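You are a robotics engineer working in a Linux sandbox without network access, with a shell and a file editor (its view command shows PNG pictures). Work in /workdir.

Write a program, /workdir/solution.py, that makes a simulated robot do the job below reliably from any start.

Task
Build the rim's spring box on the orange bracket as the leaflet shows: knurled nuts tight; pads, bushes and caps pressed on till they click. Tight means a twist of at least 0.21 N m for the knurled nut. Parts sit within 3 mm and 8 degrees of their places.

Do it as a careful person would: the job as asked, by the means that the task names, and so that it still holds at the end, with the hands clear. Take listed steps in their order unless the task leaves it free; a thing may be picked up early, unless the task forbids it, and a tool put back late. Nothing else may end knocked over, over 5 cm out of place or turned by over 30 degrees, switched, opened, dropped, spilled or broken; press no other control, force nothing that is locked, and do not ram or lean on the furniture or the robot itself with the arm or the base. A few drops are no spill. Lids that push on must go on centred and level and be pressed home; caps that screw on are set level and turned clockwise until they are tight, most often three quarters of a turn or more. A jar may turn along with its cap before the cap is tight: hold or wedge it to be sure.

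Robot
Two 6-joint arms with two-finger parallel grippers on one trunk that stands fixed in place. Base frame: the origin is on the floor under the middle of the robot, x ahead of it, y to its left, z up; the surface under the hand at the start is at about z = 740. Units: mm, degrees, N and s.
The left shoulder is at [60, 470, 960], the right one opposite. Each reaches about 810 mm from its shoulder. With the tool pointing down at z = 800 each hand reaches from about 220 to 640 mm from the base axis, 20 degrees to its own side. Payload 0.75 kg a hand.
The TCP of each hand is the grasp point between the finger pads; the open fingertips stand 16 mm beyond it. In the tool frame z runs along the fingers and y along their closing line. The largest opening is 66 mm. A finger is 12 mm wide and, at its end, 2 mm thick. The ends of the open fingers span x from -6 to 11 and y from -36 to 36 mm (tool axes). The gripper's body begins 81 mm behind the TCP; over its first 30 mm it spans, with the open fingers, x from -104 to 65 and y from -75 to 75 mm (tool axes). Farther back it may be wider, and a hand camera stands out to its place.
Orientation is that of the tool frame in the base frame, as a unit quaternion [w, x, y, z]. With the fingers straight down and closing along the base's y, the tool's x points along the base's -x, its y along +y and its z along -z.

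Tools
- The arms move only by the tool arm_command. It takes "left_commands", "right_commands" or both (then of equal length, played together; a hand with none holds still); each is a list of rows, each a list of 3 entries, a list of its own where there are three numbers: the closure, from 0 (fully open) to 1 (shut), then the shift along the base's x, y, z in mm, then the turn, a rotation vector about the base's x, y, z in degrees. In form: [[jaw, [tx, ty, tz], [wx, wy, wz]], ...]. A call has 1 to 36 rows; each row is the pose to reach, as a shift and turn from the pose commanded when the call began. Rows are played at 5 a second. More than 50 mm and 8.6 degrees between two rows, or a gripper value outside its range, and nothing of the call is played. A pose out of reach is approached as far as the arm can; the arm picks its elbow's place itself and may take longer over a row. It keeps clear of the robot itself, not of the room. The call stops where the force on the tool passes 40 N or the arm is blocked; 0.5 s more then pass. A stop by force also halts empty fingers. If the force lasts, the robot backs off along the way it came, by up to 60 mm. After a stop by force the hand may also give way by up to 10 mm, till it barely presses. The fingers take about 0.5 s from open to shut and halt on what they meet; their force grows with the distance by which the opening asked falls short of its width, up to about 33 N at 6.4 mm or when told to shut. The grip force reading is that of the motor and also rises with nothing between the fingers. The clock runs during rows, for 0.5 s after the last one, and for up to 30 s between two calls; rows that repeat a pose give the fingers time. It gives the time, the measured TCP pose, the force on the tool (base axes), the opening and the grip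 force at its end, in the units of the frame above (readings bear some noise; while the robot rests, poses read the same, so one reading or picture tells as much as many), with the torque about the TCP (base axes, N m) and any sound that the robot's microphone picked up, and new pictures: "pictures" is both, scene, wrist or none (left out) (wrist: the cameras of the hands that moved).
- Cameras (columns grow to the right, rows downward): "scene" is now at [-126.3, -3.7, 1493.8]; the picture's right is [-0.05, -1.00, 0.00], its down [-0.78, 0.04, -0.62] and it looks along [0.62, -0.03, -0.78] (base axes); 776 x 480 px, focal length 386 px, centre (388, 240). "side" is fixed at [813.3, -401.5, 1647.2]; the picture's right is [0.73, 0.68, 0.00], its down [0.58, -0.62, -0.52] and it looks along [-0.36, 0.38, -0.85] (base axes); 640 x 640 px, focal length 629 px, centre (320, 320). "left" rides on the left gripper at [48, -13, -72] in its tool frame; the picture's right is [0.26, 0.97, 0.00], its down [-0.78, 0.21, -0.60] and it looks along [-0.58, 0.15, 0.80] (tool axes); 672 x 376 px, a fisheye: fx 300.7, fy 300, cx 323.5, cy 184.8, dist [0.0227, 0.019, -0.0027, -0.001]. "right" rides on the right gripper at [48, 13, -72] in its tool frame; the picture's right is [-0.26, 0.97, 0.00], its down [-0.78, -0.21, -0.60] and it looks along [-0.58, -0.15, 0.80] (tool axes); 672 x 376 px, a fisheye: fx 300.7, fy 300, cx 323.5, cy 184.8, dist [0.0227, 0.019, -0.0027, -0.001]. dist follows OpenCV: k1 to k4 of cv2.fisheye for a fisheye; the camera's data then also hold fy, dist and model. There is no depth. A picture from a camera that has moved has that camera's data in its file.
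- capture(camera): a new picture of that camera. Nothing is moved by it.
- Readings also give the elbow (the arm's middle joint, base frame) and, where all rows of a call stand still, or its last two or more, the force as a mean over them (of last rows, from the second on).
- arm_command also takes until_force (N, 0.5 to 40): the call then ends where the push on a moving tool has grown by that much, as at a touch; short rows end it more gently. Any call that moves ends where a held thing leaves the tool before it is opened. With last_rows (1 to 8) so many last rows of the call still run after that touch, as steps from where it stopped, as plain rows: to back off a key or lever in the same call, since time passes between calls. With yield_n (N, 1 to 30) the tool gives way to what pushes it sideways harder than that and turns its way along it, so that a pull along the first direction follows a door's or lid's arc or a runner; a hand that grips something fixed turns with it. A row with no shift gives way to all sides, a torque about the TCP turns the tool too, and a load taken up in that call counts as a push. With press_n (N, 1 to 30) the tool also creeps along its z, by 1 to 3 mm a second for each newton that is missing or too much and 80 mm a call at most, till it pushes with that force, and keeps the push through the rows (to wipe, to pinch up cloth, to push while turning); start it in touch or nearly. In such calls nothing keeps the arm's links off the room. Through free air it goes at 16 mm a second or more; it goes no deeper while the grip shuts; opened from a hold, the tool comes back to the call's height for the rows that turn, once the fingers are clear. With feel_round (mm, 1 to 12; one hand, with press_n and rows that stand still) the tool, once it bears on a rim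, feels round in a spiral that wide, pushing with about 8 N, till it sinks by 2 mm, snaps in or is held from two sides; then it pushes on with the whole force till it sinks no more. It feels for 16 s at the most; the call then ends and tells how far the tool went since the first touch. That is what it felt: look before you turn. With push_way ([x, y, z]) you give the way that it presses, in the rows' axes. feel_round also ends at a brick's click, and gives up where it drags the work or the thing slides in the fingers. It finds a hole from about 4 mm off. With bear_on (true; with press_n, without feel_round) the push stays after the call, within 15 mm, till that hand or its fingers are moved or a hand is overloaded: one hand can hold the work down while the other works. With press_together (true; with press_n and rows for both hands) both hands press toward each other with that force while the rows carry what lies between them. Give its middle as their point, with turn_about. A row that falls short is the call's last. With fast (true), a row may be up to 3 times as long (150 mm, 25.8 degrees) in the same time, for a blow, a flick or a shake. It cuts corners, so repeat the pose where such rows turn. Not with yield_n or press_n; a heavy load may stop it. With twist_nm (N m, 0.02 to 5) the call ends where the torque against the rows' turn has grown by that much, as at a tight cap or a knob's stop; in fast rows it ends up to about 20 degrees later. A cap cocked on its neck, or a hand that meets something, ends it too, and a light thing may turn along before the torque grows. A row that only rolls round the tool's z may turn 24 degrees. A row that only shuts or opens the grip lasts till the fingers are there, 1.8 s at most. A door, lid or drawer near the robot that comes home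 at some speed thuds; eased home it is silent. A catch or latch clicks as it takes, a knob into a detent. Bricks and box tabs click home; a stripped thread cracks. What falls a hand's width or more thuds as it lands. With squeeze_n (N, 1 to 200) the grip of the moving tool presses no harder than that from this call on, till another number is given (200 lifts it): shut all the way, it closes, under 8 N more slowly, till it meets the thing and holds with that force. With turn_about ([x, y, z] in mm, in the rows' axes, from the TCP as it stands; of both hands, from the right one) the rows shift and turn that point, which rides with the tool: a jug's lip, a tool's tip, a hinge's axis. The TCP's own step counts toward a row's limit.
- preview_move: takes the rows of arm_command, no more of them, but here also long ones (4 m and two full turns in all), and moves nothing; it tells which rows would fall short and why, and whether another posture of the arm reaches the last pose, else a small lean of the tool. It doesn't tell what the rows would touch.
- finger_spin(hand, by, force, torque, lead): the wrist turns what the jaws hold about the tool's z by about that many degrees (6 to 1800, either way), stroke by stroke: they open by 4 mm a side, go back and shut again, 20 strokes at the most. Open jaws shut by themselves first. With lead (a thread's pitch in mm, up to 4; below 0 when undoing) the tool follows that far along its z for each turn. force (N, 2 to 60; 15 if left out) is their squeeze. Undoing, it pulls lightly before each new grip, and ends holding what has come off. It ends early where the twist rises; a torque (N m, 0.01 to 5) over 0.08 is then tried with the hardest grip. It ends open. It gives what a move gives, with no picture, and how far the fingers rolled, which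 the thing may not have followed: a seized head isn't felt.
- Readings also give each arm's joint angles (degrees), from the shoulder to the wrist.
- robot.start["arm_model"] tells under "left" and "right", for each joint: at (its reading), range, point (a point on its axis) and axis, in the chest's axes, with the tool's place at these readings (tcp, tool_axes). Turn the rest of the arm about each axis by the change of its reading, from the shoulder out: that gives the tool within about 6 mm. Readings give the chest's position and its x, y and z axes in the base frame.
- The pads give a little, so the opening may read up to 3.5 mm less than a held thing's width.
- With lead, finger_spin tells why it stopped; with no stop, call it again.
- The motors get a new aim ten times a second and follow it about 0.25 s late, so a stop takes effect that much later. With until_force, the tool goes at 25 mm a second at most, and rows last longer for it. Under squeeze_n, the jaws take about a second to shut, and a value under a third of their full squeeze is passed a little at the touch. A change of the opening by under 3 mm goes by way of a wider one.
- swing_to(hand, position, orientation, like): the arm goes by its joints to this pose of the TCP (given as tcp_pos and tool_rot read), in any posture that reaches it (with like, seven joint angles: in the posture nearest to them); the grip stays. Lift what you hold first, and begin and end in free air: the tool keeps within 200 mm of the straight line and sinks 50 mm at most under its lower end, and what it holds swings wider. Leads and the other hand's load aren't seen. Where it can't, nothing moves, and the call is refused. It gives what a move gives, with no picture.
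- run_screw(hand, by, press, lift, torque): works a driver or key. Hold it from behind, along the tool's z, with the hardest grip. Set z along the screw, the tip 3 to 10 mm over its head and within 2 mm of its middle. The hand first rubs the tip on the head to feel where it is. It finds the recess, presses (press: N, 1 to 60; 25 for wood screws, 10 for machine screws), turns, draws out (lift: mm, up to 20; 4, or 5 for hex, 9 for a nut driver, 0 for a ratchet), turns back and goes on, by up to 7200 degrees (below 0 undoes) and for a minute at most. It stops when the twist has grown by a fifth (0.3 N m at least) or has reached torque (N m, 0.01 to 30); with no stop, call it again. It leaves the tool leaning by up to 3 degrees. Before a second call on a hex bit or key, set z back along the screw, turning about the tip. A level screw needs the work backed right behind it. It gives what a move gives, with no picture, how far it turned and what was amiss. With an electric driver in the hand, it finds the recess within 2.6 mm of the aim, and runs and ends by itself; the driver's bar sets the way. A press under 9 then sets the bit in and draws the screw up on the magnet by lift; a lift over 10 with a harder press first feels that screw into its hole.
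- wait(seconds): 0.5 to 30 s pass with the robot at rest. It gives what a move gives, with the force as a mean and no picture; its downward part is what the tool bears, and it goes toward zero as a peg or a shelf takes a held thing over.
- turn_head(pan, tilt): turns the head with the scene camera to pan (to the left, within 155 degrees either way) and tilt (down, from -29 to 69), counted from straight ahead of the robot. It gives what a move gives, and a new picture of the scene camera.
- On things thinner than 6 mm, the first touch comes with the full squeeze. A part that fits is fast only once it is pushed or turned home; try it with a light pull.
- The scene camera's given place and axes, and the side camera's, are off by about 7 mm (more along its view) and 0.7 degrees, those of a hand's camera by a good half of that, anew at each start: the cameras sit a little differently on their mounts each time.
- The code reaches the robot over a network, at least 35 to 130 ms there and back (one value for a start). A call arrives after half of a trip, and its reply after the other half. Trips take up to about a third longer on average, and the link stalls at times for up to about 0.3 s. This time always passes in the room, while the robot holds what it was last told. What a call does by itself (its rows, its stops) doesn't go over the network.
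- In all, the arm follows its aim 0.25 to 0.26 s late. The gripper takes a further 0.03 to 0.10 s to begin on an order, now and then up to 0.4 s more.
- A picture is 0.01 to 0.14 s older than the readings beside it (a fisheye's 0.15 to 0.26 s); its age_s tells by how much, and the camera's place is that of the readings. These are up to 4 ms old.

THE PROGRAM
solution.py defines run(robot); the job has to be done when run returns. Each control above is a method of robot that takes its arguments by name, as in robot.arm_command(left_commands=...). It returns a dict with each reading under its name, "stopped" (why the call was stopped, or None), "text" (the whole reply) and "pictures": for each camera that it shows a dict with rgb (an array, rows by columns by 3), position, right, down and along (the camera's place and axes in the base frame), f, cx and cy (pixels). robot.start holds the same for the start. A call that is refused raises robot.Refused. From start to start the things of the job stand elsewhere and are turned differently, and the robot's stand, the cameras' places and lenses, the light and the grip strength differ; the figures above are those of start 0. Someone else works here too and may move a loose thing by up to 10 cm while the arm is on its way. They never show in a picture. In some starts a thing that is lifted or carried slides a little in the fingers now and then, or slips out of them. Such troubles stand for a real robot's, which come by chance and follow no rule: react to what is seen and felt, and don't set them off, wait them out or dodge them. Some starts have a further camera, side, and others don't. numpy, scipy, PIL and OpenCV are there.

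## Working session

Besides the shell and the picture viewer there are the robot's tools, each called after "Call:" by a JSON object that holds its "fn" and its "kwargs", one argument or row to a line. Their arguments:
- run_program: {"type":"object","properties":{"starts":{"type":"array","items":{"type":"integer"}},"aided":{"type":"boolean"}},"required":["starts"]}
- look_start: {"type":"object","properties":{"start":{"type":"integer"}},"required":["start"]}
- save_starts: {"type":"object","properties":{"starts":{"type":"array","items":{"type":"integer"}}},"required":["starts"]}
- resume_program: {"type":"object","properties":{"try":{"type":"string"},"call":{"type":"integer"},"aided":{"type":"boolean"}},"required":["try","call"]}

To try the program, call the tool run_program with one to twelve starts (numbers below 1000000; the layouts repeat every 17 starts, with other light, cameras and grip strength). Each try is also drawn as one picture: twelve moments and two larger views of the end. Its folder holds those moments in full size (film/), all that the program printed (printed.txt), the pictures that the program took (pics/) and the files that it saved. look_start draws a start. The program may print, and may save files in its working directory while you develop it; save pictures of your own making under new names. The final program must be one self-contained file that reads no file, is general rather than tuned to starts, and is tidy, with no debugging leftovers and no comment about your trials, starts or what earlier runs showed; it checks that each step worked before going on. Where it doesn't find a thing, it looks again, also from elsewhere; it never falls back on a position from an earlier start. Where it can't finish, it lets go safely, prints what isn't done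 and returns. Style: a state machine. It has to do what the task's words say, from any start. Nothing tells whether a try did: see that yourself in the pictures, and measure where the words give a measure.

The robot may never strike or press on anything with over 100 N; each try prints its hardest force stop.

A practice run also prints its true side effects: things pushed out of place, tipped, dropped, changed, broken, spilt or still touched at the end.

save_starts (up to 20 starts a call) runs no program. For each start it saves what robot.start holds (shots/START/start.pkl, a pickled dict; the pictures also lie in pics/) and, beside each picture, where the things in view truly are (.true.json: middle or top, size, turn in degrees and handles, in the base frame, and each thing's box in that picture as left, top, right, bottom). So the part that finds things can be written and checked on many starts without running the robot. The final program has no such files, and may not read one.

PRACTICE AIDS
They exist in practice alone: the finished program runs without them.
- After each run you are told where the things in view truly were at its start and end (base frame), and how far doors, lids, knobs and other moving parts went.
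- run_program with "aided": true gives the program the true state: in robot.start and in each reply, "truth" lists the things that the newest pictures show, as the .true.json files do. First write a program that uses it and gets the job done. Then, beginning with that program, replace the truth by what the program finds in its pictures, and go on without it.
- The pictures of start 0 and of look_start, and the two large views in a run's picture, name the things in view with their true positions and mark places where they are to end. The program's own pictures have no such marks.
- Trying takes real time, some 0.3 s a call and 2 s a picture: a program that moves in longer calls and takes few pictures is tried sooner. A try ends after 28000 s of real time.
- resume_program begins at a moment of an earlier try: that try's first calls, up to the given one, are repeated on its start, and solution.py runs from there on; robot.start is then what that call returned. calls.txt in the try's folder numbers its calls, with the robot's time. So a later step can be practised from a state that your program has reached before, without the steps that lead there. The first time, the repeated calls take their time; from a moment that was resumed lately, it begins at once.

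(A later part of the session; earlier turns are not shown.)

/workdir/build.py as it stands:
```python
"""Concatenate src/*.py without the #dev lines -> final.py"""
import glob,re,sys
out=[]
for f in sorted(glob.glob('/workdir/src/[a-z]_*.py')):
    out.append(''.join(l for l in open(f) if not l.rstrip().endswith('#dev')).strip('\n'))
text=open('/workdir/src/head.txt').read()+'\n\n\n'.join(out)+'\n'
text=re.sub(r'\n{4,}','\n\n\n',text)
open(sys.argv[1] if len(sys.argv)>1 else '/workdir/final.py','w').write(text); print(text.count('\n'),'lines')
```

```bash
cd /workdir; W=200 ./L 050_start202 '.' 'play|settle| part ' | sed 's/np.float64//g' | head -90
```

```text
300 ==== RECOVER pin
300 CKPT trouble300 call 300
306 laid [-2.6 -2.5 4.2 -1.5 0.8 0.4] [-3.7, -1.7, 29.0]
312 ==== SEARCH pin
314 sight right tray [-6.4 0.8 -0.7 -0.1 0.6 0.5] share 0.88 719 v002_right_tray
314 LOOK FOR pin [280. -300. 7.] 93.875 [((0.96), 'table', [288.0, -308.0, 7.0], [0.8, 0.5, -0.0]), ((0.82), 'table', [284.0, -311.0, 7.0], [0.8, 0.5, -0.0]), ((0.71), 't
316 sight right tray [0.8 0.1 -0.6 0. -0.1 -0.] share 0.89 723 v004_right_tray
316 LOOK FOR pin [288.3 -308.1 6.7] 93.875 [((0.86), 'table', [265.0, -323.0, 7.0], [0.8, 0.5, -0.0]), ((0.75), 'table', [298.0, -302.0, 7.0], [-0.8, -0.5, -0.0]), ((0.74
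316 ==== NEXT pin
316 CKPT 18 call 316
316 ==== FETCH pin
318 sight bracket [1. -2.5 1.2 -0.4 0.2 1.4] share 0.53 230 v006_bracket
318 hold pin tool [17. 6.8 31.8] 13.0
333 gap 8.8 32.9
333 off [-0.6 1. 0.7]
334 in hand pin [-0.1 -0.1 -0. -0. -0.1 -0.1] 0.86
335 ==== FIT pin
335 place [-0.1 0.1 89.9] 1.0
337 sight failed bracket 0.4827586206896552 14 v011_lost_bracket
337 TROUBLE the bracket is not where it was
337 ==== RECOVER pin
337 CKPT trouble337 call 337
340 ==== FIT pin
340 place [-0.1 0.1 89.9] 1.0
342 sight failed bracket 0.38524590163934425 47 v013_lost_bracket
342 TROUBLE the bracket is not where it was
342 ==== RECOVER pin
342 CKPT trouble342 call 342
346 ==== FIT pin
346 place [-0.1 0.1 89.9] 1.0
348 sight failed bracket 0.36036036036036034 40 v016_lost_bracket
348 TROUBLE the bracket is not where it was
348 ==== RECOVER pin
348 CKPT trouble348 call 348
352 ==== FIT pin
352 place [-0.1 0.1 89.9] 1.0
354 sight failed bracket 0.41818181818181815 46 v019_lost_bracket
354 TROUBLE the bracket is not where it was
354 ==== RECOVER pin
354 CKPT trouble354 call 354
361 laid [-7.4 -6. -2.1 -1.8 2.4 -0.1] [0.1, 0.2, 9.3]
369 ==== SEARCH pin
372 sight right tray [-1. -0.7 0.2 -0.2 0.2 -0.] share 0.87 719 v022_right_tray
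372 LOOK FOR pin [280. -300. 7.] 93.875 [((0.31), 'table', [357.0, -211.0, 7.0], [0.0, -1.0, -0.0]), ((0.3), 'table', [357.0, -190.0, 8.0], [0.0, -1.0, -0.0]), ((0.21), '
375 survey bracket [325.3 3.4] 1.6 0.69 0.49
375 survey right tray [446.7 -210.2] 0.2 0.7 0.96
375 survey left tray [445.3 275.5] -29.0 0.78 0.79
375 survey rack [675. -259.9] 16.3 0.73 0.91
375 HUNT pin [280. -300. 7.] [(0.72, [275.0, -65.0, 0.0]), (0.64, [230.0, -5.0, 0.0]), (0.63, [230.0, 30.0, 0.0]), (0.62, [230.0, 60.0, 0.0])] v025_head
377 sight failed bracket 0.35080645161290325 174 v026_lost_bracket
377 LOOK FOR pin [275. -65. 0.] 125 [((0.24), 'table', [284.0, -15.0, 7.0], [0.1, 1.0, -0.0]), ((0.2), 'table', [541.0, -170.0, 7.0], [0.1, -1.0, -0.0]), ((0.19), 'table'
379 sight right tray [0.1 0.2 0.3 0. -0. 0.1] share 0.89 754 v028_right_tray
379 LOOK FOR pin [280. -300. 7.] 125 [((0.36), 'table', [265.0, -299.0, 7.0], [0.9, 0.5, -0.0]), ((0.34), 'table', [359.0, -173.0, 8.0], [0.0, -1.0, -0.0]), ((0.28), 'tab
381 sight bracket [-1.1 3. 0.7 0. 0.3 -0.5] share 0.58 263 v030_bracket
381 LOOK FOR pin [230. -5. 0.] 125 [((0.52), 'table', [442.0, -95.0, 7.0], [1.0, 0.0, -0.0]), ((0.49), 'table', [723.0, -129.0, 7.0], [-1.0, 0.2, -0.0]), ((0.43), 'rack',
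383 sight right tray [0.4 0.8 -0.5 -0.1 -0.4 -0.] share 0.87 494 v032_right_tray
383 LOOK FOR pin [441.5 -95.1 6.9] 93.875 [((0.38), 'table', [448.0, -97.0, 7.0], [-1.0, -0.0, -0.0]), ((0.36), 'table', [442.0, -97.0, 7.0], [1.0, 0.0, -0.0]), ((0.35), 
385 sight rack [3.1 -2.7 -2. 0.2 0.2 -0.2] share 0.81 133 v034_rack
385 LOOK FOR pin [722.9 -129.2 6.7] 93.875 [((0.11), 'table', [765.0, -176.0, 7.0], [1.0, -0.2, -0.0]), ((0.07), 'table', [746.0, -245.0, 7.0], [-0.6, 0.8, -0.0]), ((0.01
387 sight right tray [0. 0.1 -0.1 0.1 0.3 -0.] share 0.91 639 v036_right_tray
387 LOOK FOR pin [330. -220. 0.] 125 [((0.27), 'table', [358.0, -183.0, 7.0], [0.0, -1.0, -0.0]), ((0.21), 'table', [702.0, -208.0, 6.0], [-0.2, 1.0, -0.0]), ((0.21), 'ta
389 sight right tray [1.4 -1.2 1.5 0.2 -1. 0.2] share 0.8 136 v038_right_tray
389 LOOK FOR pin [560. -220. 0.] 125 [((0.43), 'table', [615.0, -187.0, 7.0], [0.3, -1.0, -0.0]), ((0.4), 'table', [615.0, -187.0, 7.0], [0.3, -1.0, -0.0]), ((0.38), 'tab
391 sight rack [1.3 2. -2. -0.3 -0. -0.4] share 0.92 183 v040_rack
391 LOOK FOR pin [615.3 -187.3 7.2] 93.875 [((0.28), 'table', [755.0, -128.0, 7.0], [0.9, 0.5, -0.0]), ((0.16), 'table', [632.0, -202.0, 7.0], [-0.3, 1.0, -0.0]), ((0.16)
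393 sight rack [0.1 0. -0.5 0.1 -0.1 -0.] share 0.93 186 v042_rack
393 LOOK FOR pin [615.5 -186.7 6.8] 93.875 [((0.55), 'table', [760.0, -129.0, 7.0], [0.9, 0.5, -0.0]), ((0.27), 'table', [631.0, -202.0, 7.0], [-0.3, 1.0, -0.0]), ((0.27)
395 sight failed bracket 0.33405639913232105 154 v044_lost_bracket
395 LOOK FOR pin [330. -1. 0.] 125 [((0.27), 'table', [446.0, -93.0, 7.0], [-1.0, -0.0, -0.0]), ((0.21), 'table', [686.0, -136.0, 8.0], [0.3, -0.9, -0.0]), ((0.15), 'tabl
397 sight failed right tray 0 0 v046_lost_right_tray
397 LOOK FOR pin [560. -1. 0.] 125 [((0.21), 'table', [627.0, -191.0, 7.0], [-0.3, 1.0, -0.0]), ((0.2), 'table', [629.0, -196.0, 7.0], [-0.3, 1.0, -0.0]), ((0.18), 'table
400 sight left tray [-4.9 -5.4 -1.3 0.1 -0.9 2.9] share 0.93 304 v048_left_tray
400 LOOK FOR pin [330. 220. 0.] 125 [((0.46), 'right tray', [501.0, -234.0, 18.0], [-0.4, 0.9, -0.0]), ((0.38), 'right tray', [509.0, -252.0, 18.0], [-0.4, 0.9, -0.0]), (
403 sight right tray [1. 1.5 -1.6 0.1 0.4 0.2] share 0.81 513 v050_right_tray
403 LOOK FOR pin [501.4 -233.5 18.2] 93.875 [((0.14), 'table', [531.0, -188.0, 7.0], [0.0, 1.0, -0.0]), ((0.14), 'table', [605.0, -191.0, 7.0], [0.9, 0.5, -0.0]), ((0.13)
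406 sight failed left tray 1.0 29 v052_lost_left_tray
406 LOOK FOR pin [560. 220. 0.] 125 [((0.36), 'table', [729.0, -44.0, 5.0], [-0.6, 0.8, -0.0]), ((0.34), 'table', [525.0, 295.0, 7.0], [0.5, 0.9, -0.0]), ((0.18), 'table'
406 TROUBLE the pin is nowhere to be seen
406 ==== FINISH pin
413 END cpu 430
```

View /workdir/runs/050_start202/film.png

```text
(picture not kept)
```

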